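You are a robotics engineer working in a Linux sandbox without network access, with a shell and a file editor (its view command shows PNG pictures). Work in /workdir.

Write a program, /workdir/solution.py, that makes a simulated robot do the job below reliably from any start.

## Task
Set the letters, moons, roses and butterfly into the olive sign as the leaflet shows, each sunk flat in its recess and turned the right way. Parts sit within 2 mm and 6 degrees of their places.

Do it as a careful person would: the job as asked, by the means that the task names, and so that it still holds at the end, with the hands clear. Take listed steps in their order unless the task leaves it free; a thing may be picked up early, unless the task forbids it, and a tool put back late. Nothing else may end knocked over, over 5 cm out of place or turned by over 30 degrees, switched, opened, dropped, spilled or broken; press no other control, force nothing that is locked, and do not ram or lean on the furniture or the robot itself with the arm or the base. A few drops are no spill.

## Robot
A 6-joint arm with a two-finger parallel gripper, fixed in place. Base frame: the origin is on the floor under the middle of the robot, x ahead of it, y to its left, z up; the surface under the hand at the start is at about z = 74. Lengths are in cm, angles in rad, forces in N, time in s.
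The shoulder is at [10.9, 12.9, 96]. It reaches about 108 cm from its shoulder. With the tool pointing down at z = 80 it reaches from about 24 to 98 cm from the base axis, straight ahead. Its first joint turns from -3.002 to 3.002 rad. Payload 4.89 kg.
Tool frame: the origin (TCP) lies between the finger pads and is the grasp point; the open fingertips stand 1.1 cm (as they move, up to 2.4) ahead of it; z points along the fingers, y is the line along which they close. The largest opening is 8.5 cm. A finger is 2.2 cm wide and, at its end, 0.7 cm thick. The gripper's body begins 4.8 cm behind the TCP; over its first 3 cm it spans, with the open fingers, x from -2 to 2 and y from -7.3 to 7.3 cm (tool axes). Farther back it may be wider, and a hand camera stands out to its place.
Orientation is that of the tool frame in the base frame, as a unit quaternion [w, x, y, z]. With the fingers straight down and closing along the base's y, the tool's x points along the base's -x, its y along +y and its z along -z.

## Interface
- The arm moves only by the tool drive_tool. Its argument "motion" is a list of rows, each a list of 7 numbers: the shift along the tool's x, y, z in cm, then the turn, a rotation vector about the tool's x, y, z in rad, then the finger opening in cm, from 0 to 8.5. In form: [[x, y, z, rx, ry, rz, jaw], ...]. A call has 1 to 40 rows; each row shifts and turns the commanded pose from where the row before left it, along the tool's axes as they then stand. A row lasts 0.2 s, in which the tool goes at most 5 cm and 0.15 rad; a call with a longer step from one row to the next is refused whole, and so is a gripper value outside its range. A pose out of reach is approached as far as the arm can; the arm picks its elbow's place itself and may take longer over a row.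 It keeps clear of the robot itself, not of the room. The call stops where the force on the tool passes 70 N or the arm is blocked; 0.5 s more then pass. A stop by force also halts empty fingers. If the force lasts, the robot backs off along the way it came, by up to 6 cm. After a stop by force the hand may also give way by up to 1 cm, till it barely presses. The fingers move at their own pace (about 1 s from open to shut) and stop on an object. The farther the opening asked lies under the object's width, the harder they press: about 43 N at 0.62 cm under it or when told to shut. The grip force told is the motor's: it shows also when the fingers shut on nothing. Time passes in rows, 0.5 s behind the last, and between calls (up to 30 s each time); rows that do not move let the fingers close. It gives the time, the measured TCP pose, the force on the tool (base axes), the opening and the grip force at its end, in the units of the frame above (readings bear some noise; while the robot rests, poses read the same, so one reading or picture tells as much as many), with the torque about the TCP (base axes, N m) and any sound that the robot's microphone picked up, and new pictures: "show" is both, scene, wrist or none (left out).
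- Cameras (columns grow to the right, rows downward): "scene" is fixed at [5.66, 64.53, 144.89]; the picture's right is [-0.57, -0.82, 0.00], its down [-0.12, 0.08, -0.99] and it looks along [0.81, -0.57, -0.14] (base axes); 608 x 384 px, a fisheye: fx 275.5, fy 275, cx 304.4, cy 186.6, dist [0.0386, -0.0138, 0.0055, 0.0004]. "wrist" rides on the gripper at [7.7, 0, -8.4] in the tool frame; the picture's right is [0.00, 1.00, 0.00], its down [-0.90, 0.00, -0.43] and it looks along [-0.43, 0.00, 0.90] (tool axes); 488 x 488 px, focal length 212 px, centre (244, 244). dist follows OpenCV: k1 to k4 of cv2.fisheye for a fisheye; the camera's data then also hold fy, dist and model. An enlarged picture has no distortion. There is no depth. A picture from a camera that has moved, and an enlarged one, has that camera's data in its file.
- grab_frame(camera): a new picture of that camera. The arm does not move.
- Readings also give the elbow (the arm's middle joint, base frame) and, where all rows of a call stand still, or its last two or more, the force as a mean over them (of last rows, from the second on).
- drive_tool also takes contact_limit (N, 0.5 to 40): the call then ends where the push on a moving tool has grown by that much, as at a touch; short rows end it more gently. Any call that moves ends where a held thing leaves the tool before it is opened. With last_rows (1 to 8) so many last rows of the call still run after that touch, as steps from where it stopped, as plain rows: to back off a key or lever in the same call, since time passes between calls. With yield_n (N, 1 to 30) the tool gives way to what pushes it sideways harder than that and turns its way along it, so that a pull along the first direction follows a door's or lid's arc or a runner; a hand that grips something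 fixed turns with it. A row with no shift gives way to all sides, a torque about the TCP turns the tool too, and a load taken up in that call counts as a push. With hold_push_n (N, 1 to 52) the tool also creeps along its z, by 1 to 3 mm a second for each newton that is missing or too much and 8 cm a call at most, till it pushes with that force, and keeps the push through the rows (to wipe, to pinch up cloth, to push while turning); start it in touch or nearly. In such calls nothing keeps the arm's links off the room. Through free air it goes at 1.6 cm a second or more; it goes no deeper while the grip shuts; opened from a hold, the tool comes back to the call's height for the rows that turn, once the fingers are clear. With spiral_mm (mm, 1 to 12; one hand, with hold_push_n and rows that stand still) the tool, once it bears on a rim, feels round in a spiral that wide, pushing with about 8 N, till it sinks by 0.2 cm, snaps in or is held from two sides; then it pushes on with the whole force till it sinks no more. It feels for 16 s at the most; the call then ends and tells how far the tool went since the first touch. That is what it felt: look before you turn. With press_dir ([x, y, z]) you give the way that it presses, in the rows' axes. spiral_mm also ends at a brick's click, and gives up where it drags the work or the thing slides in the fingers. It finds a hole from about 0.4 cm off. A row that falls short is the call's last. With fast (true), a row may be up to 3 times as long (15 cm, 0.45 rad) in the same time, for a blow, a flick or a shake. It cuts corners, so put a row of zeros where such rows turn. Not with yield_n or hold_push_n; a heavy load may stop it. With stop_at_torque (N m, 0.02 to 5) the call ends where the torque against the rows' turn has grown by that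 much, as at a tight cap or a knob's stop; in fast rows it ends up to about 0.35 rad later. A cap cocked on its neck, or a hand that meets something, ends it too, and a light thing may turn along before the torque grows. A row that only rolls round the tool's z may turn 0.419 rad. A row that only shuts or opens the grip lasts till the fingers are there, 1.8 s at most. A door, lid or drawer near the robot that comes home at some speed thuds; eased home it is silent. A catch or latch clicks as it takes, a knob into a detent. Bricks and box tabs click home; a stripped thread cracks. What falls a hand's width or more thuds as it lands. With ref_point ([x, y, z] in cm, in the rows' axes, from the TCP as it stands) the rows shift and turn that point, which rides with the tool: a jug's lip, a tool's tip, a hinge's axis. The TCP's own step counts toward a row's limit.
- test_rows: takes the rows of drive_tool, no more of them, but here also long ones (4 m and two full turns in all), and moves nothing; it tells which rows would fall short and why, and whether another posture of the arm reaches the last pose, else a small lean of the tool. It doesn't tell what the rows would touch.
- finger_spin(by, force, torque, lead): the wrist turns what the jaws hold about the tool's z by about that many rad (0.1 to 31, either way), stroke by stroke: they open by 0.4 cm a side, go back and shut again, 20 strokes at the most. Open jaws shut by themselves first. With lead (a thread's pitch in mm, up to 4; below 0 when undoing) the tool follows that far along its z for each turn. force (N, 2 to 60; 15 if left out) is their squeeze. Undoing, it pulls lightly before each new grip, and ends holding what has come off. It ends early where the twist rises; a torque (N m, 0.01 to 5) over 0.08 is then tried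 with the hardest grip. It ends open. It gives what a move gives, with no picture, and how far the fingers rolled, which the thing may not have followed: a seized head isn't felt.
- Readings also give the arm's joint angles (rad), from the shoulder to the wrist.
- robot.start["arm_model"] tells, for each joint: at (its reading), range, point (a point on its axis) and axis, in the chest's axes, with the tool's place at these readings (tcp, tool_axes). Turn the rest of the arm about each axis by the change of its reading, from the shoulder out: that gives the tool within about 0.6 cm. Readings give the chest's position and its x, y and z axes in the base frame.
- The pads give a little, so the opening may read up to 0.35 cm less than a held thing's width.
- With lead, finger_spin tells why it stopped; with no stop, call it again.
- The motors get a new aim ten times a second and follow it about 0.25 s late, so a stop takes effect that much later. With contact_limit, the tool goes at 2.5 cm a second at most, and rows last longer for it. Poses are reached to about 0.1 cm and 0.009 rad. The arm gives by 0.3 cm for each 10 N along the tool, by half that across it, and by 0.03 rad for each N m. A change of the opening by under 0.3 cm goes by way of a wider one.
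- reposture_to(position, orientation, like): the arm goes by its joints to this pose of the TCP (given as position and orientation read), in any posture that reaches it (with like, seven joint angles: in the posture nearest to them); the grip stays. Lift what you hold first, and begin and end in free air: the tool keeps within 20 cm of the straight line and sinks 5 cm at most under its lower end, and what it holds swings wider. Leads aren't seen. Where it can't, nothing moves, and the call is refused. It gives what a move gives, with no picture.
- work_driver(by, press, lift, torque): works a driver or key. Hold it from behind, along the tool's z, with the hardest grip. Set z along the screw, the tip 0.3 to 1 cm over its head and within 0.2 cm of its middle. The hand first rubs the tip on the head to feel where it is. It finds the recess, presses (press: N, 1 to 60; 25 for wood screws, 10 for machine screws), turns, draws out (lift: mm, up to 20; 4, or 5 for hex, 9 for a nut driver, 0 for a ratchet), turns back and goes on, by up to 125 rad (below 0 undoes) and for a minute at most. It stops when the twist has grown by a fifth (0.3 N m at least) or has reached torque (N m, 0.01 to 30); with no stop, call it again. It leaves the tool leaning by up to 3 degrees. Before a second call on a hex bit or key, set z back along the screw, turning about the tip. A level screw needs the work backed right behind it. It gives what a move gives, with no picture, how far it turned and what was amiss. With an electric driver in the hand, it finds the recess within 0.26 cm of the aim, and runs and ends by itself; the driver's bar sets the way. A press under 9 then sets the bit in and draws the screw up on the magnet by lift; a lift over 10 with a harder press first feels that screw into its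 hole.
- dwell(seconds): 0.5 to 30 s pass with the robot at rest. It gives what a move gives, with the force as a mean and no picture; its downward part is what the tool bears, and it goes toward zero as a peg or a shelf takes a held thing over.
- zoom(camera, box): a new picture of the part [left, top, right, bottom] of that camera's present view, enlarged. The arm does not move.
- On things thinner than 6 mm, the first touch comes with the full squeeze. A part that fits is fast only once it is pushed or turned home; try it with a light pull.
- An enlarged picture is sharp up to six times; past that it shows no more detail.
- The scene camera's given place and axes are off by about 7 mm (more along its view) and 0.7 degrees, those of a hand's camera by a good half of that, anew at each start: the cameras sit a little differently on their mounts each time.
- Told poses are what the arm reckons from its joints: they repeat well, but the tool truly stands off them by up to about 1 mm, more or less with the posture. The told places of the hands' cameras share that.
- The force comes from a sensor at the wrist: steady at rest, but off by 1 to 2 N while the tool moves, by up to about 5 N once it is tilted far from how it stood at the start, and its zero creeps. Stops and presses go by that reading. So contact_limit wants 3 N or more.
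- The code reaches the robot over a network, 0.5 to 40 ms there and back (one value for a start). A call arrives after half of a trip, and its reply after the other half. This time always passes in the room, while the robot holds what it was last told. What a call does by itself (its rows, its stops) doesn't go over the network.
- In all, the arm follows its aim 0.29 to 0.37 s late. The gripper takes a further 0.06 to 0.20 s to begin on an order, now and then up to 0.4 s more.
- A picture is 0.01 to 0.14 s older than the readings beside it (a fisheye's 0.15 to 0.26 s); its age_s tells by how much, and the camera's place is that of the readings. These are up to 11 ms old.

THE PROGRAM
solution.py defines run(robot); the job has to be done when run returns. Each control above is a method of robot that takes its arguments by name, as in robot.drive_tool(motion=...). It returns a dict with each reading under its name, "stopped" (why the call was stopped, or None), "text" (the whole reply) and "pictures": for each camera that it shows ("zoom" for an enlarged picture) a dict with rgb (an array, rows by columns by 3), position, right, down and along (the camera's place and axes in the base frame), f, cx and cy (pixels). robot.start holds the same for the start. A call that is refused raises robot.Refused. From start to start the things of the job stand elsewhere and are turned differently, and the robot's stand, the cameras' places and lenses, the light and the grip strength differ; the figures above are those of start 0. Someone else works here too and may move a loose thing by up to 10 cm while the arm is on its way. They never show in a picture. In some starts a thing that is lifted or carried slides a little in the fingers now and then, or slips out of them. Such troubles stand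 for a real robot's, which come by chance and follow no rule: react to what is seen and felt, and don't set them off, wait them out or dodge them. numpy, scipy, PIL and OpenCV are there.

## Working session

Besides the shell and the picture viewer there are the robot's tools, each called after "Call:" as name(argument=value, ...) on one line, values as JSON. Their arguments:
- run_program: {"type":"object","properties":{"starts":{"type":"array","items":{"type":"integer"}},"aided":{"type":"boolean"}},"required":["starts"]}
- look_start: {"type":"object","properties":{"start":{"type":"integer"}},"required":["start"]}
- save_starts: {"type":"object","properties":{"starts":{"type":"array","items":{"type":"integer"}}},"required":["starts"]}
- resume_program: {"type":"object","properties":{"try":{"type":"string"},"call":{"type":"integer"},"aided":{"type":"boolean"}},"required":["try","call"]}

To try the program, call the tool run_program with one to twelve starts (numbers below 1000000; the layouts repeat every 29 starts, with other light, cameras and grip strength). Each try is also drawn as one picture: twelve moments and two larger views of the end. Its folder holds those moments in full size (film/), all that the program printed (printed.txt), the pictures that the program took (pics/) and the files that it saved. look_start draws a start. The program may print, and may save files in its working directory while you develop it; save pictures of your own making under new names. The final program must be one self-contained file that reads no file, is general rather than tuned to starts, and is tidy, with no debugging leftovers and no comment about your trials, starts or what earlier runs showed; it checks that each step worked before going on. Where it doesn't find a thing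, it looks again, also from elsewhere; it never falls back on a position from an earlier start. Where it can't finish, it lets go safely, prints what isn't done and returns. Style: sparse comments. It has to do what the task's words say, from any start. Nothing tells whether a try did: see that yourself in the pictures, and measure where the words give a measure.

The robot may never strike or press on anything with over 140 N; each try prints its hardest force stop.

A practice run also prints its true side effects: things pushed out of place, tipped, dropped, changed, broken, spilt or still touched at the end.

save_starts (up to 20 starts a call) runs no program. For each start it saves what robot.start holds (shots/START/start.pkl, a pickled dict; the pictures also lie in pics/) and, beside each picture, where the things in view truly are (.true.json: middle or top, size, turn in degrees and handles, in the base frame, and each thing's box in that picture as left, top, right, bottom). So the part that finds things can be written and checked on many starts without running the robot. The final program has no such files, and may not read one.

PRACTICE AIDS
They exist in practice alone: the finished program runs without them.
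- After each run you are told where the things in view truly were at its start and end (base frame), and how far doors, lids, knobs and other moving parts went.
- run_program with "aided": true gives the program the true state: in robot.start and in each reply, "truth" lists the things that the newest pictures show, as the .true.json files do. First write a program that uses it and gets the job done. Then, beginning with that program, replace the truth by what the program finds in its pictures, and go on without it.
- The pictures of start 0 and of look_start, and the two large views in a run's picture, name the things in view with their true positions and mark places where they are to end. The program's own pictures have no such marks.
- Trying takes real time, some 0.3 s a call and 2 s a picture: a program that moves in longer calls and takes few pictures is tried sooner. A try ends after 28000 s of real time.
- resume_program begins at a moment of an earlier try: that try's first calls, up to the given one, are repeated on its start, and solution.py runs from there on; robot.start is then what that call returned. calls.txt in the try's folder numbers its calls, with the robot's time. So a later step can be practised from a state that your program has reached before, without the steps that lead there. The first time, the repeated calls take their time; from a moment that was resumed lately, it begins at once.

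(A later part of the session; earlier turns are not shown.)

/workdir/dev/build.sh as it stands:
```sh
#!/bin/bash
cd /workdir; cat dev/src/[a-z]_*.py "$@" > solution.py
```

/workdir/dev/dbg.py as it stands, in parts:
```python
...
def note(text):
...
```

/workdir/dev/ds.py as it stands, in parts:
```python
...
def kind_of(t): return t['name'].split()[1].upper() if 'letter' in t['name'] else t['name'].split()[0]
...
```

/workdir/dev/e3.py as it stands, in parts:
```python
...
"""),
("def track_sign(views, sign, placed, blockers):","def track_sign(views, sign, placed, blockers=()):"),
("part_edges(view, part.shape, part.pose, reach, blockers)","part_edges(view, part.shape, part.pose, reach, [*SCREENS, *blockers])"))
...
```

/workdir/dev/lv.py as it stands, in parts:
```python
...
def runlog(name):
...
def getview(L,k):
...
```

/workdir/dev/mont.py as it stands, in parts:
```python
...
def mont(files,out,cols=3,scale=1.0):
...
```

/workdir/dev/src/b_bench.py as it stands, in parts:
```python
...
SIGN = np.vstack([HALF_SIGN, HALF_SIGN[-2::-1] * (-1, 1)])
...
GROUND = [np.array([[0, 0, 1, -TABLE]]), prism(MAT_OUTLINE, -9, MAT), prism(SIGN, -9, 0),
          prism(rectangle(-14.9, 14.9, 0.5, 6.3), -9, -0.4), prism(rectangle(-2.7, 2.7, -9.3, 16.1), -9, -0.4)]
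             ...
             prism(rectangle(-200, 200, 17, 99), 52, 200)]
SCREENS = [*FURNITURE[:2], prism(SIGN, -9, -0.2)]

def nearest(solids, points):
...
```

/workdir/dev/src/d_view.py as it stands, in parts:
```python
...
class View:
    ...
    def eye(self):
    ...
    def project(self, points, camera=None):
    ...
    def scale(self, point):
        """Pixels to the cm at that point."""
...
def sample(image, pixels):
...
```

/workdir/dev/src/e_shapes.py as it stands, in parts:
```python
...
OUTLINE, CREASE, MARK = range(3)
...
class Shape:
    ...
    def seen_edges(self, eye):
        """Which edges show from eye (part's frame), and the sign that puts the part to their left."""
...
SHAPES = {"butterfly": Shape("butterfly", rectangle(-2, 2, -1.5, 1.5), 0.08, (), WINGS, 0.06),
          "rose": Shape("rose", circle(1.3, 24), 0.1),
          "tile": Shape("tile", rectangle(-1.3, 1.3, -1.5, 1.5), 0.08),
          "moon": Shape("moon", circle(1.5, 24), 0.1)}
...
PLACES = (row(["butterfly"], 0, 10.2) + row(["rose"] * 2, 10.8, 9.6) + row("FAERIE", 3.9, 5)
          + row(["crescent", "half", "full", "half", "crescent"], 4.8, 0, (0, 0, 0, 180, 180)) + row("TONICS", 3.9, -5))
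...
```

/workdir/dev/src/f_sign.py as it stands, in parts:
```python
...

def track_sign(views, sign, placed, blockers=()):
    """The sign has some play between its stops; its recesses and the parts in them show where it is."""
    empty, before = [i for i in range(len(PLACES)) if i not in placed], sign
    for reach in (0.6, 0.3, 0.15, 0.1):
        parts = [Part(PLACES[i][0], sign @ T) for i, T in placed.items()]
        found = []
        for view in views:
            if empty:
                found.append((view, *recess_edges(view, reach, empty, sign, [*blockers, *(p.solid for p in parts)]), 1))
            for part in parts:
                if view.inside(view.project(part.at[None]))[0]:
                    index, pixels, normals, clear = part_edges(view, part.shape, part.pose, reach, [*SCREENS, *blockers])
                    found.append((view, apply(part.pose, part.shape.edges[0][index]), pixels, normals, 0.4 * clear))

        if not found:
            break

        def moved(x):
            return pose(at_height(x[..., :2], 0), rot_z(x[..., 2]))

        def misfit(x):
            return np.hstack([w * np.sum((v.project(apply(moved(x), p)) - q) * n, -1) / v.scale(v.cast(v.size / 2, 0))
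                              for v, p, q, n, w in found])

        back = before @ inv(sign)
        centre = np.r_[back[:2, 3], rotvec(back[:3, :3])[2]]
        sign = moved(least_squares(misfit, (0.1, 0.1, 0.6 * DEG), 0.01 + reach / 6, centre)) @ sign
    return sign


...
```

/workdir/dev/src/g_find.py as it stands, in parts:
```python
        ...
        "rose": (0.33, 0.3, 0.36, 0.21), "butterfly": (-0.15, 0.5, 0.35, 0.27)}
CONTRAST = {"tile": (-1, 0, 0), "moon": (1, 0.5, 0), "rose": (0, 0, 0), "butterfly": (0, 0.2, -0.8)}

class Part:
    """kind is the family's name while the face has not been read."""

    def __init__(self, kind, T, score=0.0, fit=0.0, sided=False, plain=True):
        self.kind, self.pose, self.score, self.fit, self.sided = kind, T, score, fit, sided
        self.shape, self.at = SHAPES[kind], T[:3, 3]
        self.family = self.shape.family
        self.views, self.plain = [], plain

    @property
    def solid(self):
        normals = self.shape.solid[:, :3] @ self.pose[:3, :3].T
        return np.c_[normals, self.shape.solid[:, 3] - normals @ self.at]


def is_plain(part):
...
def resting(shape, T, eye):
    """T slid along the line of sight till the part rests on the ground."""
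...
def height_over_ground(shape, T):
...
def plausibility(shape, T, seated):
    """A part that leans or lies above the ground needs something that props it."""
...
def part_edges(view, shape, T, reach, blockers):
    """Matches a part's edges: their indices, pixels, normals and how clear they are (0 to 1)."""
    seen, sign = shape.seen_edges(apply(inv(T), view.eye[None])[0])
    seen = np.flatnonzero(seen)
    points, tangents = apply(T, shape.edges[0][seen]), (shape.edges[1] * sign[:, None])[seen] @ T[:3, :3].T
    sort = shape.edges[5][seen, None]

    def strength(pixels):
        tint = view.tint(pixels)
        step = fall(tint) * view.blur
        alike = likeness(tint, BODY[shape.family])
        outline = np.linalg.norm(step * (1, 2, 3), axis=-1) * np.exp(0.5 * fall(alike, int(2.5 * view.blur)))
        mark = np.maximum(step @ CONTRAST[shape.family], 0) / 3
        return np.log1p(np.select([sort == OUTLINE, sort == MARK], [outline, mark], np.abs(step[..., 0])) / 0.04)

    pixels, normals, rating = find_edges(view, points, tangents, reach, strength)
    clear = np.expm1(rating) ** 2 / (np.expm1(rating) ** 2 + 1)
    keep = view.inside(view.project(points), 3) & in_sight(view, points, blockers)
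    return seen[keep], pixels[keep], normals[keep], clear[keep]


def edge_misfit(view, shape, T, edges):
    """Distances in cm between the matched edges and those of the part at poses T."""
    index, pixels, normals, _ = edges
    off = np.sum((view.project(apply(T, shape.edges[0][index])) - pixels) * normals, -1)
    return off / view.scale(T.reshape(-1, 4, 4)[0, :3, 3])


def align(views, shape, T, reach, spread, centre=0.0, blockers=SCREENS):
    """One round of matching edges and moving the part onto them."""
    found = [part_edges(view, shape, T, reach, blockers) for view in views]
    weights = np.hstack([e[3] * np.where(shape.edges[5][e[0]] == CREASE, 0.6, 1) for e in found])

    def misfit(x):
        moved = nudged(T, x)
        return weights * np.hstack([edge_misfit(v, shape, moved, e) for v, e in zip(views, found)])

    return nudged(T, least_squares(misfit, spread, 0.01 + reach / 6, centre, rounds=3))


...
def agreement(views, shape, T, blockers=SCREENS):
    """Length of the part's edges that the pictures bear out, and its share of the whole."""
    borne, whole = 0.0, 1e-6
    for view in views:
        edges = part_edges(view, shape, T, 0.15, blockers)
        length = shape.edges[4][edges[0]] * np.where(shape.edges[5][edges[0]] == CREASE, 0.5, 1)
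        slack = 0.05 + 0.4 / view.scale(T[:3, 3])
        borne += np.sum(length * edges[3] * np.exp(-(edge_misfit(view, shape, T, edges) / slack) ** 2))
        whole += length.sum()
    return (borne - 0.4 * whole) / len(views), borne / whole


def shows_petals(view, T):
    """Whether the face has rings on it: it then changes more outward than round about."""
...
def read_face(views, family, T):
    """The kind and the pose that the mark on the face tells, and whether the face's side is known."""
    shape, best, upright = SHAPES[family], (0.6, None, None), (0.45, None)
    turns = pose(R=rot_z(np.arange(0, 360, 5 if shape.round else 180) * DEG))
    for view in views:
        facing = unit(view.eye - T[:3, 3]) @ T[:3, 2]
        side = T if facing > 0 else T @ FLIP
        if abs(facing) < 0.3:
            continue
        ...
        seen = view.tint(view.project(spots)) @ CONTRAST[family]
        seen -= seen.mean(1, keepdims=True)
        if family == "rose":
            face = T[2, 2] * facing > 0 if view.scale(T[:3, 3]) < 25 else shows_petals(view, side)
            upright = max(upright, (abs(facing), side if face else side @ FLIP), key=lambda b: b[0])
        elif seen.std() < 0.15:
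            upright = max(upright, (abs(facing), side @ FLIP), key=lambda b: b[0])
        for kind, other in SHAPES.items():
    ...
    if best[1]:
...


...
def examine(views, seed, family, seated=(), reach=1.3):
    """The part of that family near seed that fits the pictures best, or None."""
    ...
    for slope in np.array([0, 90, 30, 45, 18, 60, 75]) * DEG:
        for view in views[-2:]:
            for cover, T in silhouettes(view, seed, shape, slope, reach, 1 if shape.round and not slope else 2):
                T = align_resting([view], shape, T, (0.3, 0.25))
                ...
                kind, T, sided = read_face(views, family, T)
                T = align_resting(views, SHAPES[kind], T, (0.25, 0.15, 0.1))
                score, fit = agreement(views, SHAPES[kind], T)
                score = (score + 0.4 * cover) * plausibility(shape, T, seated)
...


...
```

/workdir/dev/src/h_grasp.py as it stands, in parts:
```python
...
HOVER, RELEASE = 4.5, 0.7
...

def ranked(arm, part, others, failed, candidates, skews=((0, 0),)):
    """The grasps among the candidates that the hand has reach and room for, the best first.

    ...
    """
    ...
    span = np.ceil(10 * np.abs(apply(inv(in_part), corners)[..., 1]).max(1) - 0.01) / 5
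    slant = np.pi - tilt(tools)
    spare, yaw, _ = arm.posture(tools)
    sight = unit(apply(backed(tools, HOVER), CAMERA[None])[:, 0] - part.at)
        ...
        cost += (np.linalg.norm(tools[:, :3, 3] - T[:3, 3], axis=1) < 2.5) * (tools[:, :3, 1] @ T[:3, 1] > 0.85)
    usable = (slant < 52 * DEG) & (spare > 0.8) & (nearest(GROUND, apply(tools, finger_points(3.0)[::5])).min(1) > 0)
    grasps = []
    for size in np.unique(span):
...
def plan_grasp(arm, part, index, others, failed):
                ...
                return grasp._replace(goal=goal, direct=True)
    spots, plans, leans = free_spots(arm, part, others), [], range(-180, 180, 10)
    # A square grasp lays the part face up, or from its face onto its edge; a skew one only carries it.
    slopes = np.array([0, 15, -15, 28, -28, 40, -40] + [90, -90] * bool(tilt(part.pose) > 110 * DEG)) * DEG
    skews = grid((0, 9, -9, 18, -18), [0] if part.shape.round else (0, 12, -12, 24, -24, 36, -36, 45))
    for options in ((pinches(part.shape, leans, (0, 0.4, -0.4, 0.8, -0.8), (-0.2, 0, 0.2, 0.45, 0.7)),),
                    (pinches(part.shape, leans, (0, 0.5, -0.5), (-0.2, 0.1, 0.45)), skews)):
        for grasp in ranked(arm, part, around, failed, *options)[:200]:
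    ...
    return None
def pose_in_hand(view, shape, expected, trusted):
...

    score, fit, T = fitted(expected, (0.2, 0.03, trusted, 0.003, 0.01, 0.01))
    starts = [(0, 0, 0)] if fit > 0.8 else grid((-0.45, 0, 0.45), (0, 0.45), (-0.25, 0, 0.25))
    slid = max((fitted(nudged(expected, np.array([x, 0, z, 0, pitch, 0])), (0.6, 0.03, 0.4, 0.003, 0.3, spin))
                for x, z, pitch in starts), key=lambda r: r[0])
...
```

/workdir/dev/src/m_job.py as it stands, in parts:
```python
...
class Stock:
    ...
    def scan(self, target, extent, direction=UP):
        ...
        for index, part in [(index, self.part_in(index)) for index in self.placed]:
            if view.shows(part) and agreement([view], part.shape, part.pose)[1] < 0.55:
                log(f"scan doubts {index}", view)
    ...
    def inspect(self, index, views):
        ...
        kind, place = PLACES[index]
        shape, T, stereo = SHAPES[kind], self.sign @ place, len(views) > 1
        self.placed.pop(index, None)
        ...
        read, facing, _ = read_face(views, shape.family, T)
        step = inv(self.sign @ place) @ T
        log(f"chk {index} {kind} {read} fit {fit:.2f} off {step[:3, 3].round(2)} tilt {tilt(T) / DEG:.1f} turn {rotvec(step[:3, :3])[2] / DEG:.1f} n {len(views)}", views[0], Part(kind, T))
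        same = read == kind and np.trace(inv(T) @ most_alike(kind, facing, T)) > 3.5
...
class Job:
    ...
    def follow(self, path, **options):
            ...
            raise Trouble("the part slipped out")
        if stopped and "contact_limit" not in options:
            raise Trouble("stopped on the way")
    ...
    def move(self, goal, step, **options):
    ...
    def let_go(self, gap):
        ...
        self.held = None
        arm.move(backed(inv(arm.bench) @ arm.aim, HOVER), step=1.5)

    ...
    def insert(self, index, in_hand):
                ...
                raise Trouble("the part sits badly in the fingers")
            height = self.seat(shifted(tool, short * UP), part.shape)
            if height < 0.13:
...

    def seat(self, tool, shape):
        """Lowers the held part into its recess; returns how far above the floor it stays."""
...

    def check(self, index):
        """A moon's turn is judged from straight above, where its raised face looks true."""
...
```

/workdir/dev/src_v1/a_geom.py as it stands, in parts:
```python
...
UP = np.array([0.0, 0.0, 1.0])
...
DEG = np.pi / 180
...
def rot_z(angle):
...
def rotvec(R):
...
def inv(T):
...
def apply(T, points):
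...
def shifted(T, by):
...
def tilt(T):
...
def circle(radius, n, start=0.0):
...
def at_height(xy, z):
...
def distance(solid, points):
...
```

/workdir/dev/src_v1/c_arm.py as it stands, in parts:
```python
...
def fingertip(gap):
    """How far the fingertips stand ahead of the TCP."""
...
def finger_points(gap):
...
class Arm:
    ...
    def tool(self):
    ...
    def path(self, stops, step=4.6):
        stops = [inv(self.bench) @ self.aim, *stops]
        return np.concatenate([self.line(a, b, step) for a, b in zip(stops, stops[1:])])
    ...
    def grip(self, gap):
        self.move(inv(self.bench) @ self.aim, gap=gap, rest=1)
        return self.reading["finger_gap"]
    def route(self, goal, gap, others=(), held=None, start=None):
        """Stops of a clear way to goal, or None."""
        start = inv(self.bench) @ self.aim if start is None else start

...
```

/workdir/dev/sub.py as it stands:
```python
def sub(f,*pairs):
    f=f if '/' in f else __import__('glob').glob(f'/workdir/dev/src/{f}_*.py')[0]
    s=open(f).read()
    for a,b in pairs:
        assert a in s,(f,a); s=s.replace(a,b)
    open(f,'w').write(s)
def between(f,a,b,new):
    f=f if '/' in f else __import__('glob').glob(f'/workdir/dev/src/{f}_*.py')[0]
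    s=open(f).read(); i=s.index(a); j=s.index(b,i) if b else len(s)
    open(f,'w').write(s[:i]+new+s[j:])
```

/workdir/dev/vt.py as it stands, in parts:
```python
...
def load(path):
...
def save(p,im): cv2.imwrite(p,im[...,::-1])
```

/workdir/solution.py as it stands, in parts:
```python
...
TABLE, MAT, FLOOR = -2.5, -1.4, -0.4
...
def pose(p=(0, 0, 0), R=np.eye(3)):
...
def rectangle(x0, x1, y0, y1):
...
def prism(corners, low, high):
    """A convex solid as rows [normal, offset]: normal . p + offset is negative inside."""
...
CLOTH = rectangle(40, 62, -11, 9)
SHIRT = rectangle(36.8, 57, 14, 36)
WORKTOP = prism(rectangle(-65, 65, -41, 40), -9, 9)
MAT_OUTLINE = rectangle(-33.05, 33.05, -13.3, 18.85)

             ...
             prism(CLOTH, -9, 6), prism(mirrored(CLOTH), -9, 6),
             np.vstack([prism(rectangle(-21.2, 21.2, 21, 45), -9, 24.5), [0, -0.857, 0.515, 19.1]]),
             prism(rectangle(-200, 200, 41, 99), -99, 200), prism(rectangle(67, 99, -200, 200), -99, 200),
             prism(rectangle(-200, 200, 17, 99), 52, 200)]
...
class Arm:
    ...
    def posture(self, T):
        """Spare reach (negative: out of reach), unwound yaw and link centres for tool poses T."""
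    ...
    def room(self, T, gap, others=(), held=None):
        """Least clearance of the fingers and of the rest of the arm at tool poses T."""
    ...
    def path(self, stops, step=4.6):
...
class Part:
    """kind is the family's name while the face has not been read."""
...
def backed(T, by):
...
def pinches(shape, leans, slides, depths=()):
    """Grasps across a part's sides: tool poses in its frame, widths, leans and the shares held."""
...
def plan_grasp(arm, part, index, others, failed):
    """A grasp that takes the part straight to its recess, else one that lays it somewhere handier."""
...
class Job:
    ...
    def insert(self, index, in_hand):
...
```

View /workdir/dev/m1.png

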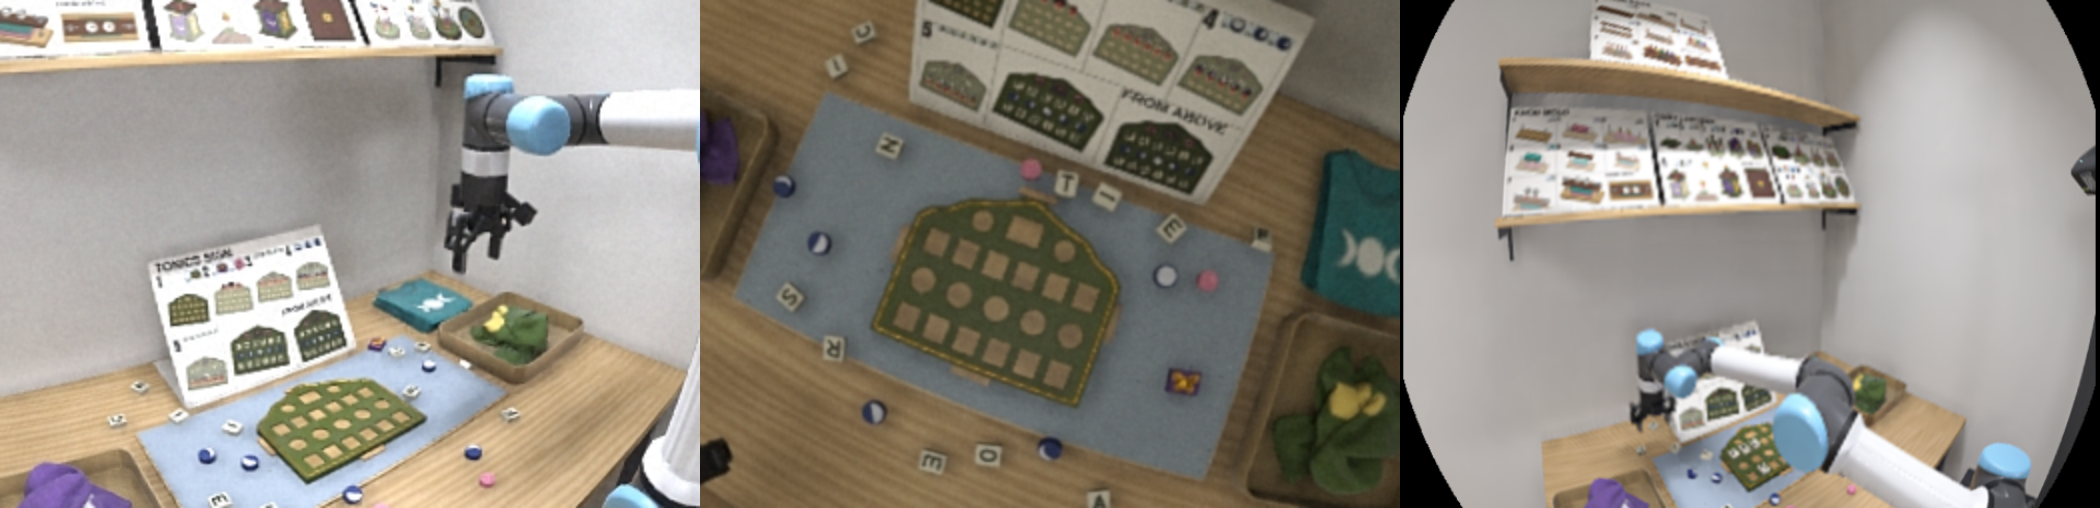

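```bash
cd /workdir/dev; python - <<'E'
import sys; sys.path.insert(0,'/workdir/dev')
from sub import *
sub('b',("""             np.vstack([prism(rectangle(-21.2, 21.2, 21, 45), -9, 24.5), [0, -0.857, 0.515, 19.1]]),
""","""             prism(LEAFLET, -9, TABLE + 0.5),
             np.vstack([prism(LEAFLET, -9, 24.5), [0, -0.857, 0.515, 19.1], [0, 0.857, -0.515, -20.5]]),
"""),("SHIRT = rectangle(36.8, 57, 14, 36)\n","SHIRT = rectangle(36.8, 57, 14, 36)\nLEAFLET = rectangle(-21.2, 21.2, 21, 41)\n"))
E
./build.sh; cat > t24.py <<'E'
from lv import *
import solution as S
class R: pass
L=runlog('013_start0'); r=R(); r.start=L['start']; arm=Arm(r); arm.bench=L['bench']; print(arm.base)
p=[Part(a,T,0,f) for v in L['views'][:12] for a,T,f in v['parts'] if a=='N'][-1]
t0=time.time(); g=plan_grasp(arm,p,16,[],[]); print(time.time()-t0); print(g and (g.cost,g.width,g.opening,(p.pose@g.in_part).round(2),g.goal.round(2)))
tools,width,lean,held=pinches(p.shape,range(-60,61,10),(0,0.4,-.4),(0.2,))
T=p.pose@tools
for k in range(len(T)):
    sp=arm.posture(T[k])[0]
    if sp>-1 and held[k]>.25: print(T[k][:3,1].round(1),T[k][:3,2].round(2),'xz %.1f'%T[k][2,0],'spare %.1f'%sp,np.round(arm.room(T[k],width[k]+.9),1),np.round(arm.room(backed(T[k],4.5),width[k]+.9),1),'held %.2f'%held[k])
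E
python t24.py
```

```text
[ 13.49627732 -61.64413569  19.52884325]
0.16516780853271484
(np.float64(6.983945442575196), np.float64(3.0000000000000004), np.float64(4.9), array([[  0.2 ,   0.97,   0.17, -27.27],
       [  0.74,  -0.26,   0.62,  30.56],
       [  0.64,  -0.  ,  -0.77,   0.09],
       [  0.  ,   0.  ,   0.  ,   1.  ]]), array([[  0.87,  -0.5 ,  -0.  , -21.  ],
       [  0.5 ,   0.87,  -0.  ,  12.  ],
       [  0.  ,   0.  ,   1.  ,  -0.75],
       [  0.  ,   0.  ,   0.  ,   1.  ]]))
[-0.9 -0.5 -0. ] [-0.43  0.75 -0.5 ] xz -0.9 spare 6.7 [-0.4  2.4 -3.4] [ 1.9  1.4 -2. ] held 0.56
[-0.9 -0.5 -0. ] [-0.43  0.75 -0.5 ] xz -0.9 spare 6.8 [-0.7  2.3 -3.7] [ 1.5  1.2 -2.4] held 0.57
[-0.9 -0.5 -0. ] [-0.43  0.75 -0.5 ] xz -0.9 spare 6.6 [-0.   2.5 -3.3] [ 2.2  1.7 -1.7] held 0.47
[-0.9 -0.5 -0. ] [-0.38  0.66 -0.64] xz -0.8 spare 6.4 [-0.3  2.5 -3.4] [ 2.6  2.1 -1.3] held 0.56
[-0.9 -0.5 -0. ] [-0.38  0.66 -0.64] xz -0.8 spare 6.6 [-0.6  2.3 -3.3] [ 2.3  1.8 -1.2] held 0.57
[-0.9 -0.5 -0. ] [-0.38  0.66 -0.64] xz -0.8 spare 6.2 [ 0.   2.6 -3.4] [ 2.9  2.4 -1.3] held 0.44
[-0.9 -0.5 -0. ] [-0.32  0.56 -0.77] xz -0.6 spare 4.9 [-0.2  2.5 -3.7] [ 3.3  2.8 -1.6] held 0.56
[-0.9 -0.5 -0. ] [-0.32  0.56 -0.77] xz -0.6 spare 5.2 [-0.4  2.3 -3.6] [ 3.   2.5 -1.5] held 0.57
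[-0.9 -0.5 -0. ] [-0.32  0.56 -0.77] xz -0.6 spare 4.6 [ 0.1  2.6 -3.8] [ 3.5  3.  -1.7] held 0.41
[-0.9 -0.5 -0. ] [-0.25  0.43 -0.87] xz -0.5 spare 2.4 [-0.   2.6 -3.5] [ 3.9  3.2 -2.4] held 0.55
[-0.9 -0.5 -0. ] [-0.25  0.43 -0.87] xz -0.5 spare 2.7 [-0.2  2.4 -3.6] [ 3.7  3.1 -2.2] held 0.57
[-0.9 -0.5 -0. ] [-0.25  0.43 -0.87] xz -0.5 spare 2.0 [ 0.2  2.7 -3.3] [ 4.1  3.4 -2.5] held 0.42
[-0.9 -0.5 -0. ] [-0.17  0.3  -0.94] xz -0.3 spare -0.7 [ 0.   2.5 -2.7] [ 4.2  3.3 -2.3] held 0.56
[0.9 0.5 0. ] [-0.17  0.3  -0.94] xz 0.3 spare -0.7 [ 0.   2.5 -2.7] [ 4.2  3.3 -2.3] held 0.56
[0.9 0.5 0. ] [-0.25  0.43 -0.87] xz 0.5 spare 2.4 [-0.   2.6 -3.5] [ 3.9  3.2 -2.4] held 0.55
[0.9 0.5 0. ] [-0.25  0.43 -0.87] xz 0.5 spare 2.0 [ 0.2  2.7 -3.3] [ 4.1  3.4 -2.5] held 0.42
[0.9 0.5 0. ] [-0.25  0.43 -0.87] xz 0.5 spare 2.7 [-0.2  2.4 -3.6] [ 3.7  3.1 -2.2] held 0.57
[0.9 0.5 0. ] [-0.32  0.56 -0.77] xz 0.6 spare 2.9 [-0.2  2.5 -3.7] [ 3.3  2.8 -1.6] held 0.56
[0.9 0.5 0. ] [-0.32  0.56 -0.77] xz 0.6 spare 2.9 [ 0.1  2.6 -3.8] [ 3.5  3.  -1.7] held 0.41
[0.9 0.5 0. ] [-0.32  0.56 -0.77] xz 0.6 spare 2.9 [-0.4  2.3 -3.6] [ 3.   2.5 -1.5] held 0.57
[0.9 0.5 0. ] [-0.38  0.66 -0.64] xz 0.8 spare 2.3 [-0.3  2.5 -3.4] [ 2.6  2.1 -1.3] held 0.56
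[0.9 0.5 0. ] [-0.38  0.66 -0.64] xz 0.8 spare 2.3 [ 0.   2.6 -3.4] [ 2.9  2.4 -1.3] held 0.44
[0.9 0.5 0. ] [-0.38  0.66 -0.64] xz 0.8 spare 2.4 [-0.6  2.3 -3.3] [ 2.3  1.8 -1.2] held 0.57
[0.9 0.5 0. ] [-0.43  0.75 -0.5 ] xz 0.9 spare 1.6 [-0.4  2.4 -3.4] [ 1.9  1.4 -1.3] held 0.56
[0.9 0.5 0. ] [-0.43  0.75 -0.5 ] xz 0.9 spare 1.6 [-0.   2.5 -3.3] [ 2.2  1.7 -1.2] held 0.47
[0.9 0.5 0. ] [-0.43  0.75 -0.5 ] xz 0.9 spare 1.6 [-0.7  2.3 -3.7] [ 1.5  1.2 -1.5] held 0.57
```

```bash
cd /workdir/dev; python lv.py 012_start15 53-56 last; cp m1.png m2.png; grep -n "tilt 90\|tilt 8[0-9]" ../runs/012_start24/notes.txt | head -4 | cut -c1-150;  grep -n "study A\|pick 4\|TROUBLE 4" ../runs/012_start24/notes.txt | head -12 | cut -c1-150
```

```text
18:[176s v31] study tile [34.6 -7.  -1.2] -> tile [34.68 -7.03 -1.18] tilt 90 fit 0.88 n 4
20:[202s v38] pick 4 tile at [34.7 -7.  -1.2] tilt 90 yaw -152.1 direct False lean 40
74:[627s v96] study moon [ 15.7 -14.5  -1. ] -> moon [ 15.6  -14.58  -1.04] tilt 90 fit 0.76 n 2
75:[631s v97] pick 13 moon at [ 15.6 -14.6  -1.1] tilt 90 yaw -177.8 direct False lean 30
20:[202s v38] pick 4 tile at [34.7 -7.  -1.2] tilt 90 yaw -152.1 direct False lean 40
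22:[228s v41] pick 4 tile at [ 27.1 -21.1  -1.9] tilt 180 yaw 179.8 direct False lean 0
24:[250s v44] pick 4 tile at [ 27.1 -21.   -1.9] tilt 180 yaw -180.0 direct False lean 0
26:[272s v47] pick 4 tile at [ 27.  -21.   -1.9] tilt 180 yaw 179.9 direct False lean 0
28:[294s v50] pick 4 tile at [ 27.  -21.   -1.9] tilt 180 yaw 179.9 direct False lean 0
30:[315s v53] pick 4 tile at [ 27.  -21.   -1.9] tilt 180 yaw 180.0 direct False lean 0
32:[337s v56] pick 4 tile at [ 27.  -21.   -1.9] tilt 180 yaw -179.7 direct False lean 0
34:[359s v59] pick 4 tile at [ 27.  -21.   -1.9] tilt 180 yaw -179.5 direct False lean 0
36:[381s v62] pick 4 tile at [ 27.  -21.   -1.9] tilt 180 yaw -179.1 direct False lean 0
38:[402s v65] pick 4 tile at [ 26.9 -21.   -1.9] tilt 180 yaw -179.0 direct False lean 0
139:[927s v149] pick 4 tile at [ 27.  -21.   -1.9] tilt 180 yaw -178.9 direct False lean 0
141:[949s v152] pick 4 tile at [ 27.1 -20.9  -1.9] tilt 180 yaw -179.5 direct False lean 0
```

View /workdir/dev/m2.png

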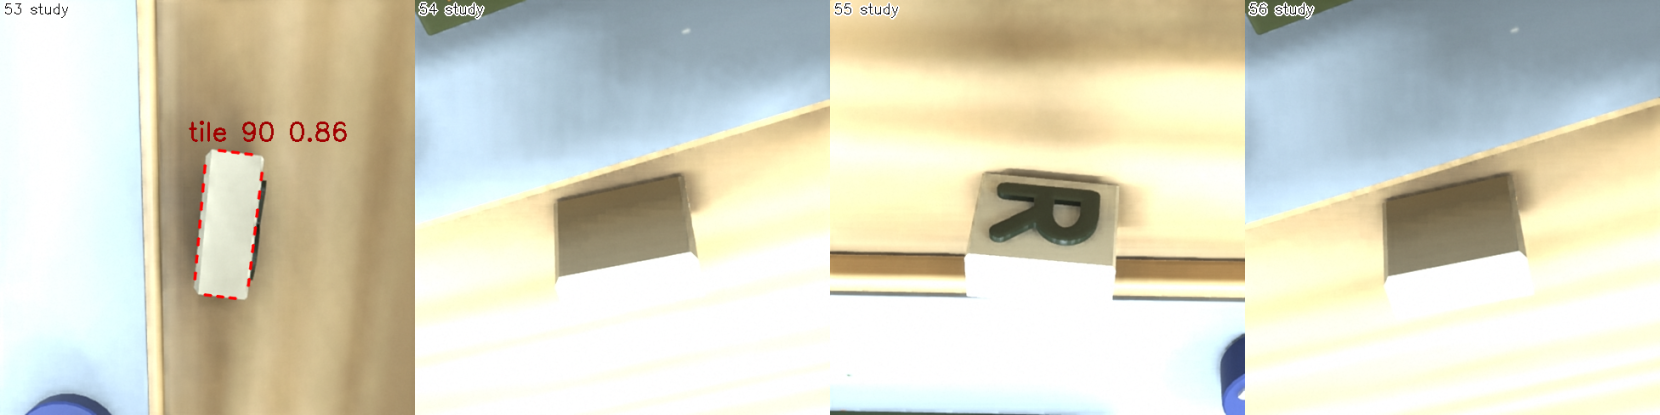

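```bash
cd /workdir/dev; python - <<'E'
from lv import *
ims=[]
for name,ks in (('012_start15',(183,184,28)),('012_start0',(17,18)),):
    L=runlog(name)
    for k in ks:
        v=getview(L,k); ps=[Part(a,T,0,f) for a,T,f in v.d['parts'] if a=='rose'][-1:]
        c=v.project(ps[0].at[None])[0]; r=int(2*v.scale(ps[0].at)); K=200/r
        for parts in ([],ps):
            im=cv2.resize(v.rgb[...,::-1],None,fx=K,fy=K,interpolation=cv2.INTER_CUBIC)
            for p in parts:
                seen,_=p.shape.seen_edges(apply(inv(p.pose),v.eye[None])[0])
                for q,s in zip(v.project(apply(p.pose,p.shape.edges[0][seen])),p.shape.edges[5][seen]): cv2.circle(im,np.int32((q+.5)*K),2,[(0,0,0),(255,0,0)][s],-1)
            ims.append(cv2.getRectSubPix(im,(400,400),tuple((c+.5)*K)))
mont(ims[::2]+ims[1::2],'m1.png',5,.8)
E
```

```text
(no output)
```

View /workdir/dev/m1.png

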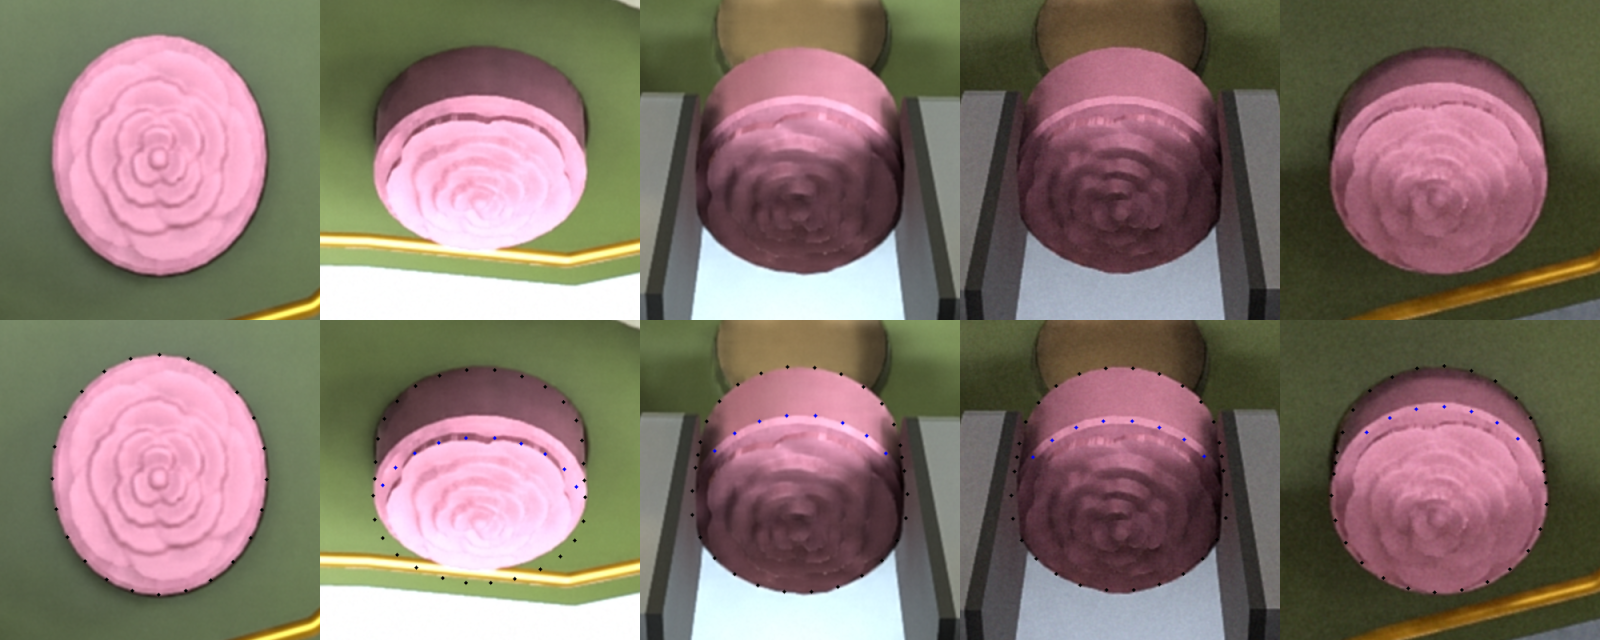

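```bash
cd /workdir/dev; python - <<'E'
import sys; sys.path.insert(0,'/workdir/dev')
from sub import *
sub('b',("prism(SIGN, -9, -0.2)]","prism(SIGN, -9, -0.3)]"))
sub('g',
("CONTRAST = {","Edges = namedtuple(\"Edges\", \"index points pixels normals clear\")\nCONTRAST = {"),
('''    """Matches a part's edges: their indices, pixels, normals and how clear they are (0 to 1)."""''','''    """Matches a part's edges; their points are in its frame, and clear runs from 0 to 1."""'''),
("""    sort = shape.edges[5][seen, None]
""","""    sort = shape.edges[5][seen, None]
    if blockers and distance(GROUND[2][:-2], T[:3, 3]) < -1:
        # A part in a recess ends, to the eye, at the recess's rim.
        points[:, 2] = np.maximum(points[:, 2], -0.15)
"""),
("    return seen[keep], pixels[keep], normals[keep], clear[keep]\n","    return Edges(*(a[keep] for a in (seen, apply(inv(T), points), pixels, normals, clear)))\n"),
("def edge_misfit(view, shape, T, edges):","def edge_misfit(view, T, edges):"),
("""    index, pixels, normals, _ = edges
    off = np.sum((view.project(apply(T, shape.edges[0][index])) - pixels) * normals, -1)
""","""    off = np.sum((view.project(apply(T, edges.points)) - edges.pixels) * edges.normals, -1)
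"""),
("e[3] * np.where(shape.edges[5][e[0]] == CREASE","e.clear * np.where(shape.edges[5][e.index] == CREASE"),
("edge_misfit(v, shape, moved, e)","edge_misfit(v, moved, e)"),
("shape.edges[4][edges[0]] * np.where(shape.edges[5][edges[0]] == CREASE","shape.edges[4][edges.index] * np.where(shape.edges[5][edges.index] == CREASE"),
("length * edges[3] * np.exp(-(edge_misfit(view, shape, T, edges)","length * edges.clear * np.exp(-(edge_misfit(view, T, edges)"),
("        for view in views[-2:]:\n","        for view in views[:1] + views[1:][-1:]:\n"),
("T, (0.25, 0.15, 0.1))\n","T, (0.25, 0.15, 0.1, 0.1))\n"),
("""        seen -= seen.mean(1, keepdims=True)
""","""        seen -= seen.mean(1, keepdims=True)
        shading = shape.spots @ np.linalg.lstsq(shape.spots, seen[0], rcond=None)[0]
"""),
("        elif seen.std() < 0.15:\n","        elif (seen[0] - shading).std() < 0.12:\n"),
("""            face = T[2, 2] * facing > 0 if view.scale(T[:3, 3]) < 25 else shows_petals(view, side)
""","""            sharp = view.scale(T[:3, 3]) > 25 and np.median(sample(view.rgb, view.project(spots[0]))[:, 1]) < 240
            face = shows_petals(view, side) if sharp else side[2, 2] > 0
"""),
)
sub('f',("""                    index, pixels, normals, clear = part_edges(view, part.shape, part.pose, reach, [*SCREENS, *blockers])
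                    found.append((view, apply(part.pose, part.shape.edges[0][index]), pixels, normals, 0.4 * clear))
""","""                    _, points, pixels, normals, clear = part_edges(view, part.shape, part.pose, reach, SCREENS + blockers)
                    found.append((view, apply(part.pose, points), pixels, normals, 0.4 * clear))
"""),("def track_sign(views, sign, placed, blockers=()):","def track_sign(views, sign, placed, blockers):"))
sub('h',
("""    slant = np.pi - tilt(tools)
    spare, yaw, _""","""    held = np.where(np.abs(turn) < 15 * DEG, held, corners_held(part, in_part, span))
    slant = np.pi - tilt(tools)
    spare, yaw, _"""),
("    usable = (slant < 52 * DEG) & (spare > 0.8) & (nearest(GROUND, apply(tools, finger_points(3.0)[::5])).min(1) > 0)\n",
"""    usable = (slant < 52 * DEG) & (spare > 0.8) & (held > 0.25)
    usable &= nearest(GROUND, apply(tools, finger_points(3.0)[::5])).min(1) > 0
"""),
("def ranked(",'''def corners_held(part, in_part, gap):
    """The share that the pads hold of the two upright edges that they meet first on a lying part."""
    if part.shape.round or abs(part.pose[2, 2]) < 0.7:
        return 0
    posts = np.vstack([at_height(part.shape.outline, z) for z in np.linspace(-0.5, 0.5, 6)])
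    x, y, z = apply(inv(in_part), posts).reshape(-1, 6, 4, 3).T
    on_pad, rows = ((np.abs(x) < 0.95) & (z < fingertip(gap) - 0.15)).mean(1), np.arange(len(gap))
    return np.minimum(on_pad[y.mean(1).argmax(0), rows], on_pad[y.mean(1).argmin(0), rows]) - 0.15


def ranked('''),
("others), [], range(-180, 180, 10)","others), [], range(-140, 141, 10)"),
("[90, -90] * bool","[90, -90, 102, -102] * bool"),
("(pinches(part.shape, leans, (0, 0.5, -0.5), (-0.2, 0.1, 0.45)), skews)):","(pinches(part.shape, range(-180, 180, 10), (0, 0.4, -0.4, 0.8, -0.8), (-0.2, 0.1, 0.45)), skews)):"),
("(0.2, 0.03, trusted, 0.003","(0.2, 0.1, trusted, 0.003"),("(0.6, 0.03, 0.4, 0.003","(0.6, 0.1, 0.4, 0.003"),
)
sub('m',
("part.shape, part.pose)[1] < 0.55:","part.shape, part.pose)[1] < 0.45:"),
("self.seat(shifted(tool, short * UP), part.shape)","self.seat(shifted(tool, short * UP))"),
)
between('m',"    def seat(self","    def check(self",'''    def seat(self, tool):
        """Lowers the held part into its recess; returns how far above the floor it stays."""
        arm = self.arm
        if self.move(shifted(tool, 0.75 * UP), 0.5, rest=3, contact_limit=6):
            return (arm.tool - tool)[2, 3]
        aim = shifted(tool, np.clip(tool - arm.tool, -0.1, 0.1)[:3, 3] * (0.7, 0.7, 0))
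        self.move(shifted(aim, -0.6 * UP), 0.12, rest=0, contact_limit=6)
        text = f"  sign {self.stock.sign[:2, 3].round(2)} {rotvec(self.stock.sign[:3, :3])[2] / DEG:.1f} land {(arm.tool - tool)[:3, 3].round(2)}"
        if 0.05 < (arm.tool - tool)[2, 3] < 0.6:
            self.move(arm.goal, 1.0, hold_push_n=14, spiral_mm=5, press_dir=(-UP @ tool[:3, :3]).tolist())
            text += f" spiral {(arm.tool - tool)[:3, 3].round(2)} {str(arm.reading['stopped'])[18:50]}"
        note(text)
        return (arm.tool - tool)[2, 3]

''')
sub('m',("""        if stopped and "contact_limit" not in options:""","""        if stopped and not {"contact_limit", "spiral_mm"} & set(options):"""),
("backed(inv(arm.bench) @ arm.aim, HOVER)","backed(arm.goal, HOVER)"))
between('m',"        shape, T, stereo = SHAPES[kind]","        step = inv(self.sign @ place) @ T\n",'''        shape, fits = SHAPES[kind], []
        self.placed.pop(index, None)
        for give, handicap in ((0.001, 0), (0.1, 0.08))[:len(views)]:
            T = self.sign @ place
            for reach in (0.3, 0.2, 0.1, 0.1):
                T = align(views, shape, T, reach, (0.3, 0.3, 3 * give, give, give, 0.2))
            fits.append((agreement(views, shape, T)[1] - handicap, T))
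        fit, T = max(fits, key=lambda entry: entry[0])
        read, facing, _ = read_face(views, shape.family, T)
''')
sub('m',("n {len(views)}\", views[0], Part(kind, T))","n {len(views)} gain {fits[-1][0] - fits[0][0]:.2f}\", views[0], Part(kind, T))"))
sub('c',("""    @property
    def base(self):""","""    @property
    def goal(self):
        return inv(self.bench) @ self.aim

    @property
    def base(self):"""),("stops = [inv(self.bench) @ self.aim, *stops]","stops = [self.goal, *stops]"),("self.move(inv(self.bench) @ self.aim, gap=gap","self.move(self.goal, gap=gap"),("start = inv(self.bench) @ self.aim if","start = self.goal if"))
E
./build.sh; python t24.py | head -12; cat > t34.py <<'E'
from lv import *
for name,ks,fam in (('012_start15',(53,54),'tile'),('012_start15',(53,54,55),'tile'),('012_start15',(183,184),'rose'),('012_start15',(185,186),'rose'),('012_start24',(27,28),'tile'),('012_start24',(27,28,29),'tile'),('012_start24',(27,28,29,30),'tile'),('012_start24',(94,95),'moon')):
    L=runlog(name); vs=[getview(L,k) for k in ks]
    p=examine(vs,vs[-1].d['target'],fam); print(name,ks,p and (p.kind,p.at.round(2),round(tilt(p.pose)/DEG),round(p.fit,2),p.sided,p.pose[:3,2].round(1)))
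E
python t34.py
```

```text
[ 13.49627732 -61.64413569  19.52884325]
0.24467968940734863
(np.float64(8.609621405386578), np.float64(3.0000000000000004), np.float64(4.9), array([[ 1.700e-01,  9.700e-01,  2.000e-01, -2.709e+01],
       [ 6.200e-01, -2.600e-01,  7.400e-01,  3.123e+01],
       [ 7.700e-01, -0.000e+00, -6.400e-01, -3.000e-02],
       [ 0.000e+00,  0.000e+00,  0.000e+00,  1.000e+00]]), array([[  0.87,  -0.5 ,  -0.  , -21.  ],
       [  0.5 ,   0.87,  -0.  ,  12.  ],
       [  0.  ,   0.  ,   1.  ,  -0.75],
       [  0.  ,   0.  ,   0.  ,   1.  ]]))
[-0.9 -0.5 -0. ] [-0.43  0.75 -0.5 ] xz -0.9 spare 6.7 [-0.4  2.4 -3.4] [ 1.9  1.4 -2. ] held 0.56
[-0.9 -0.5 -0. ] [-0.43  0.75 -0.5 ] xz -0.9 spare 6.8 [-0.7  2.3 -3.7] [ 1.5  1.2 -2.4] held 0.57
[-0.9 -0.5 -0. ] [-0.43  0.75 -0.5 ] xz -0.9 spare 6.6 [-0.   2.5 -3.3] [ 2.2  1.7 -1.7] held 0.47
012_start15 (53, 54) None
012_start15 (53, 54, 55) ('R', array([-12.14, -14.9 ,  -1.29]), 90, np.float64(0.66), True, array([-0.1, -1. , -0. ]))
012_start15 (183, 184) ('rose', array([-5.26,  9.66,  0.55]), 0, np.float64(0.74), True, array([-0.,  0.,  1.]))
012_start15 (185, 186) ('rose', array([5.52, 9.68, 0.25]), 0, np.float64(0.73), True, array([ 0., -0.,  1.]))
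012_start24 (27, 28) ('tile', array([34.67, -7.03, -1.2 ]), 90, np.float64(0.89), True, array([ 1. ,  0.1, -0. ]))
012_start24 (27, 28, 29) ('tile', array([34.68, -7.03, -1.2 ]), 90, np.float64(0.89), True, array([ 1. ,  0.1, -0. ]))
012_start24 (27, 28, 29, 30) ('tile', array([34.68, -7.03, -1.2 ]), 90, np.float64(0.87), True, array([ 1. ,  0.1, -0. ]))
012_start24 (94, 95) ('moon', array([ 15.59, -14.58,  -1.04]), 90, np.float64(0.75), False, array([-0.,  1., -0.]))
```

```bash
cd /workdir/dev; cat > t35.py <<'E'
from lv import *
L=runlog('012_start15'); vs=[getview(L,k) for k in (183,184)]; sh=SHAPES['rose']
ims=[]
for z in (0.25,0.55):
    T=pose((-5.28,9.75,z))
    for reach in (.3,.2,.1,.1): T=align(vs,sh,T,reach,(.3,.3,.001,.001,.001,.1))
    print(T[:3,3].round(2),[np.round(agreement([v],sh,T),2) for v in vs],plausibility(sh,T,[]),height_over_ground(sh,T))
    for v in vs:
        e=part_edges(v,sh,T,.15,SCREENS); c=v.project(T[None,:3,3])[0]; K=200/int(2*v.scale(T[:3,3]))
        im=cv2.resize(v.rgb[...,::-1],None,fx=K,fy=K,interpolation=cv2.INTER_CUBIC)
        for q,r in zip(v.project(apply(T,e.points)),e.pixels): cv2.circle(im,np.int32((q+.5)*K),3,(0,0,0),-1); cv2.circle(im,np.int32((r+.5)*K),2,(255,0,0),-1)
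        ims.append(cv2.getRectSubPix(im,(400,400),tuple((c+.5)*K)))
mont(ims,'m1.png',4,.9)
E
python t35.py
```

```text
[-5.28  9.69  0.25] [array([2.81, 0.68]), array([3.57, 0.65])] 1.0 8.550642448090784e-06
[-5.26  9.66  0.55] [array([5.68, 0.96]), array([2.81, 0.6 ])] 1.0 -0.10086588963762444
```

View /workdir/dev/m1.png

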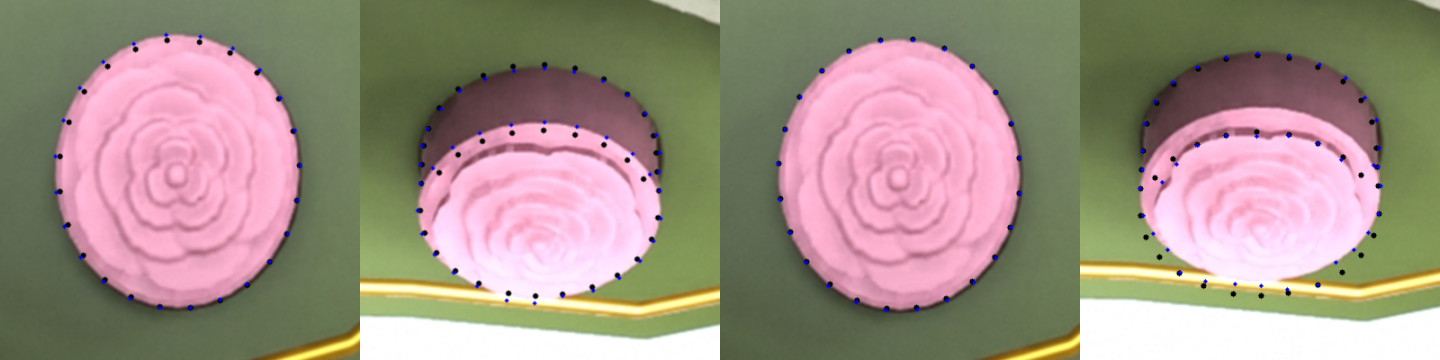

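```bash
cd /workdir/dev; cat > t36.py <<'E'
from lv import *
import json
class R: pass
S=pickle.load(open('signs.pkl','rb')); print(type(S), list(S.items())[0] if isinstance(S,dict) else S[0])
E
python t36.py | cut -c1-400
```

```text
<class 'dict'> (0, (np.float32(0.5944587), np.float64(67.43530280199653), np.float64(13.203390712791517), 270))
```

```bash
cd /workdir/dev; cat > t36.py <<'E'
from lv import *
import json
class R: pass
S=pickle.load(open('signs.pkl','rb'))
def setup(s):
    r=R(); r.start=pickle.load(open(f'/workdir/shots/{s}/start.pkl','rb')); arm=Arm(r); _,x,y,a=S[s]
    arm.bench=pose((x,y,76.5),rot_z(a*DEG)); T={}
    for c in ('wrist','scene'):
        for t in json.load(open(f'/workdir/shots/{s}/pics/000_{c}.true.json'))['things']: T[tuple(t['centre'])]=t
    arm.reading=dict(arm.reading); 
    parts=[(t,Part(kind_of(t),inv(arm.bench)@pose(np.array(t['centre'])+.05*UP,rot_z(t['yaw']*DEG)))) for t in T.values()]
    return arm,parts
def tier(part,g):
    if g is None: return 'NONE'
    if g.direct: return 'direct'
    return 'square' if abs(g.in_part[2,1])<.01 and (part.shape.round or np.abs(g.in_part[:2,1]).max()>.999) else 'skew'
if __name__=='__main__':
    allp=[]; C=Counter(); im=np.full((400,660,3),255,np.uint8)
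    for s in range(29):
        arm,parts=setup(s); out=''
        for t,p in parts:
            cv2.circle(im,np.int32((330+5*p.at[0],200-5*p.at[1])),2,(0,0,255) if t['tilt']>3 else (0,0,0),-1)
            if t['tilt']>3: continue
            p=Part(p.kind,resting(p.shape,p.pose,p.at+99*UP)); allp.append(p.at)
            idx=next(i for i,(k,_) in enumerate(PLACES) if k==p.kind)
            g=plan_grasp(arm,p,idx,[],[]); C[tier(p,g)]+=1
            if tier(p,g) in ('NONE','skew'): out+=f' {tier(p,g)} {p.kind} {p.at.round(1)}'
        print(s,arm.base[:2].round(),len(parts),out,end='; ')
    print(C); cv2.imwrite('m1.png',im); np.save('allp.npy',allp)
E
python t36.py
```

```text
0 [ 13. -61.] 16  skew N [-27.2  32.4  -1.8]; 1 [-57. -46.] 16  NONE F [-42.7   4.   -1.8] NONE T [-63.8   2.4  -1.8] NONE I [-86.   45.3  -1.8]; 2 [ 14. -73.] 16  NONE F [37.2 -5.1 -1.8] NONE O [38.3  7.2 -1.8]; 3 [-17. -68.] 16 ; 4 [  7. -63.] 16  skew I [-27.4  24.2  -1.8]; 5 [-19. -46.] 16  NONE F [ 9.2 24.6 -1.8] NONE A [-1.6 28.7 -1.8] NONE E [-5.9 34.6 -1.8] NONE N [-38.1   3.5  -1.8] NONE full [ 1.7 19.8 -1.8]; 6 [ 18. -61.] 16  skew F [ 31.8 -14.1  -1.8]; 7 [ 18. -54.] 16  NONE E [-21.7  23.9  -1.8] NONE E [ 0.5 27.7 -1.8] NONE O [18.8 25.8 -1.8]; 8 [-21. -68.] 16 ; 9 [84. -7.] 16 ; 10 [  8. -59.] 16 ; 11 [ 13. -64.] 16 ; 12 [ 23. -62.] 16 ; 13 [ 12. -63.] 16  skew C [-26.3  26.3  -1.8]; 14 [ 18. -64.] 16 ; 15 [ 23. -64.] 16  skew E [25.5 29.8 -1.8]; 16 [ 12. -63.] 16 ; 17 [  9. -64.] 16  skew E [-26.5  27.5  -1.8]; 18 [-30. -62.] 16  skew F [ 28.3 -14.4  -1.8]; 19 [-72.  -2.] 16  NONE E [13.8 37.6 -1.8] NONE R [-19.4  38.6  -1.8] NONE I [-4.4 34.  -1.8] NONE N [-1.8 42.8 -1.8] NONE I [-12.2  27.9  -1.8] NONE S [ 6.9 27.3 -1.8] NONE crescent [ 2.7 38.1 -1.8] NONE half [-18.7  28.2  -1.8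] NONE half [-5.  28.9 -1.8]; 20 [-37. -67.] 16 ; 21 [-20. -62.] 16 ; 22 [-31. -53.] 16  NONE E [ 36.3 -10.3  -1.8] NONE T [18.9 23.  -1.8]; 23 [ -7. -66.] 16  skew I [-28.6  29.8  -1.8]; 24 [ 18. -64.] 16 ; 25 [-36. -57.] 16 ; 26 [ 23. -57.] 16  skew S [-31.3  26.5  -1.8]; 27 [-17. -63.] 16 ; 28 [  7. -63.] 16 ; Counter({'direct': 377, 'NONE': 24, 'square': 17, 'skew': 9})
```

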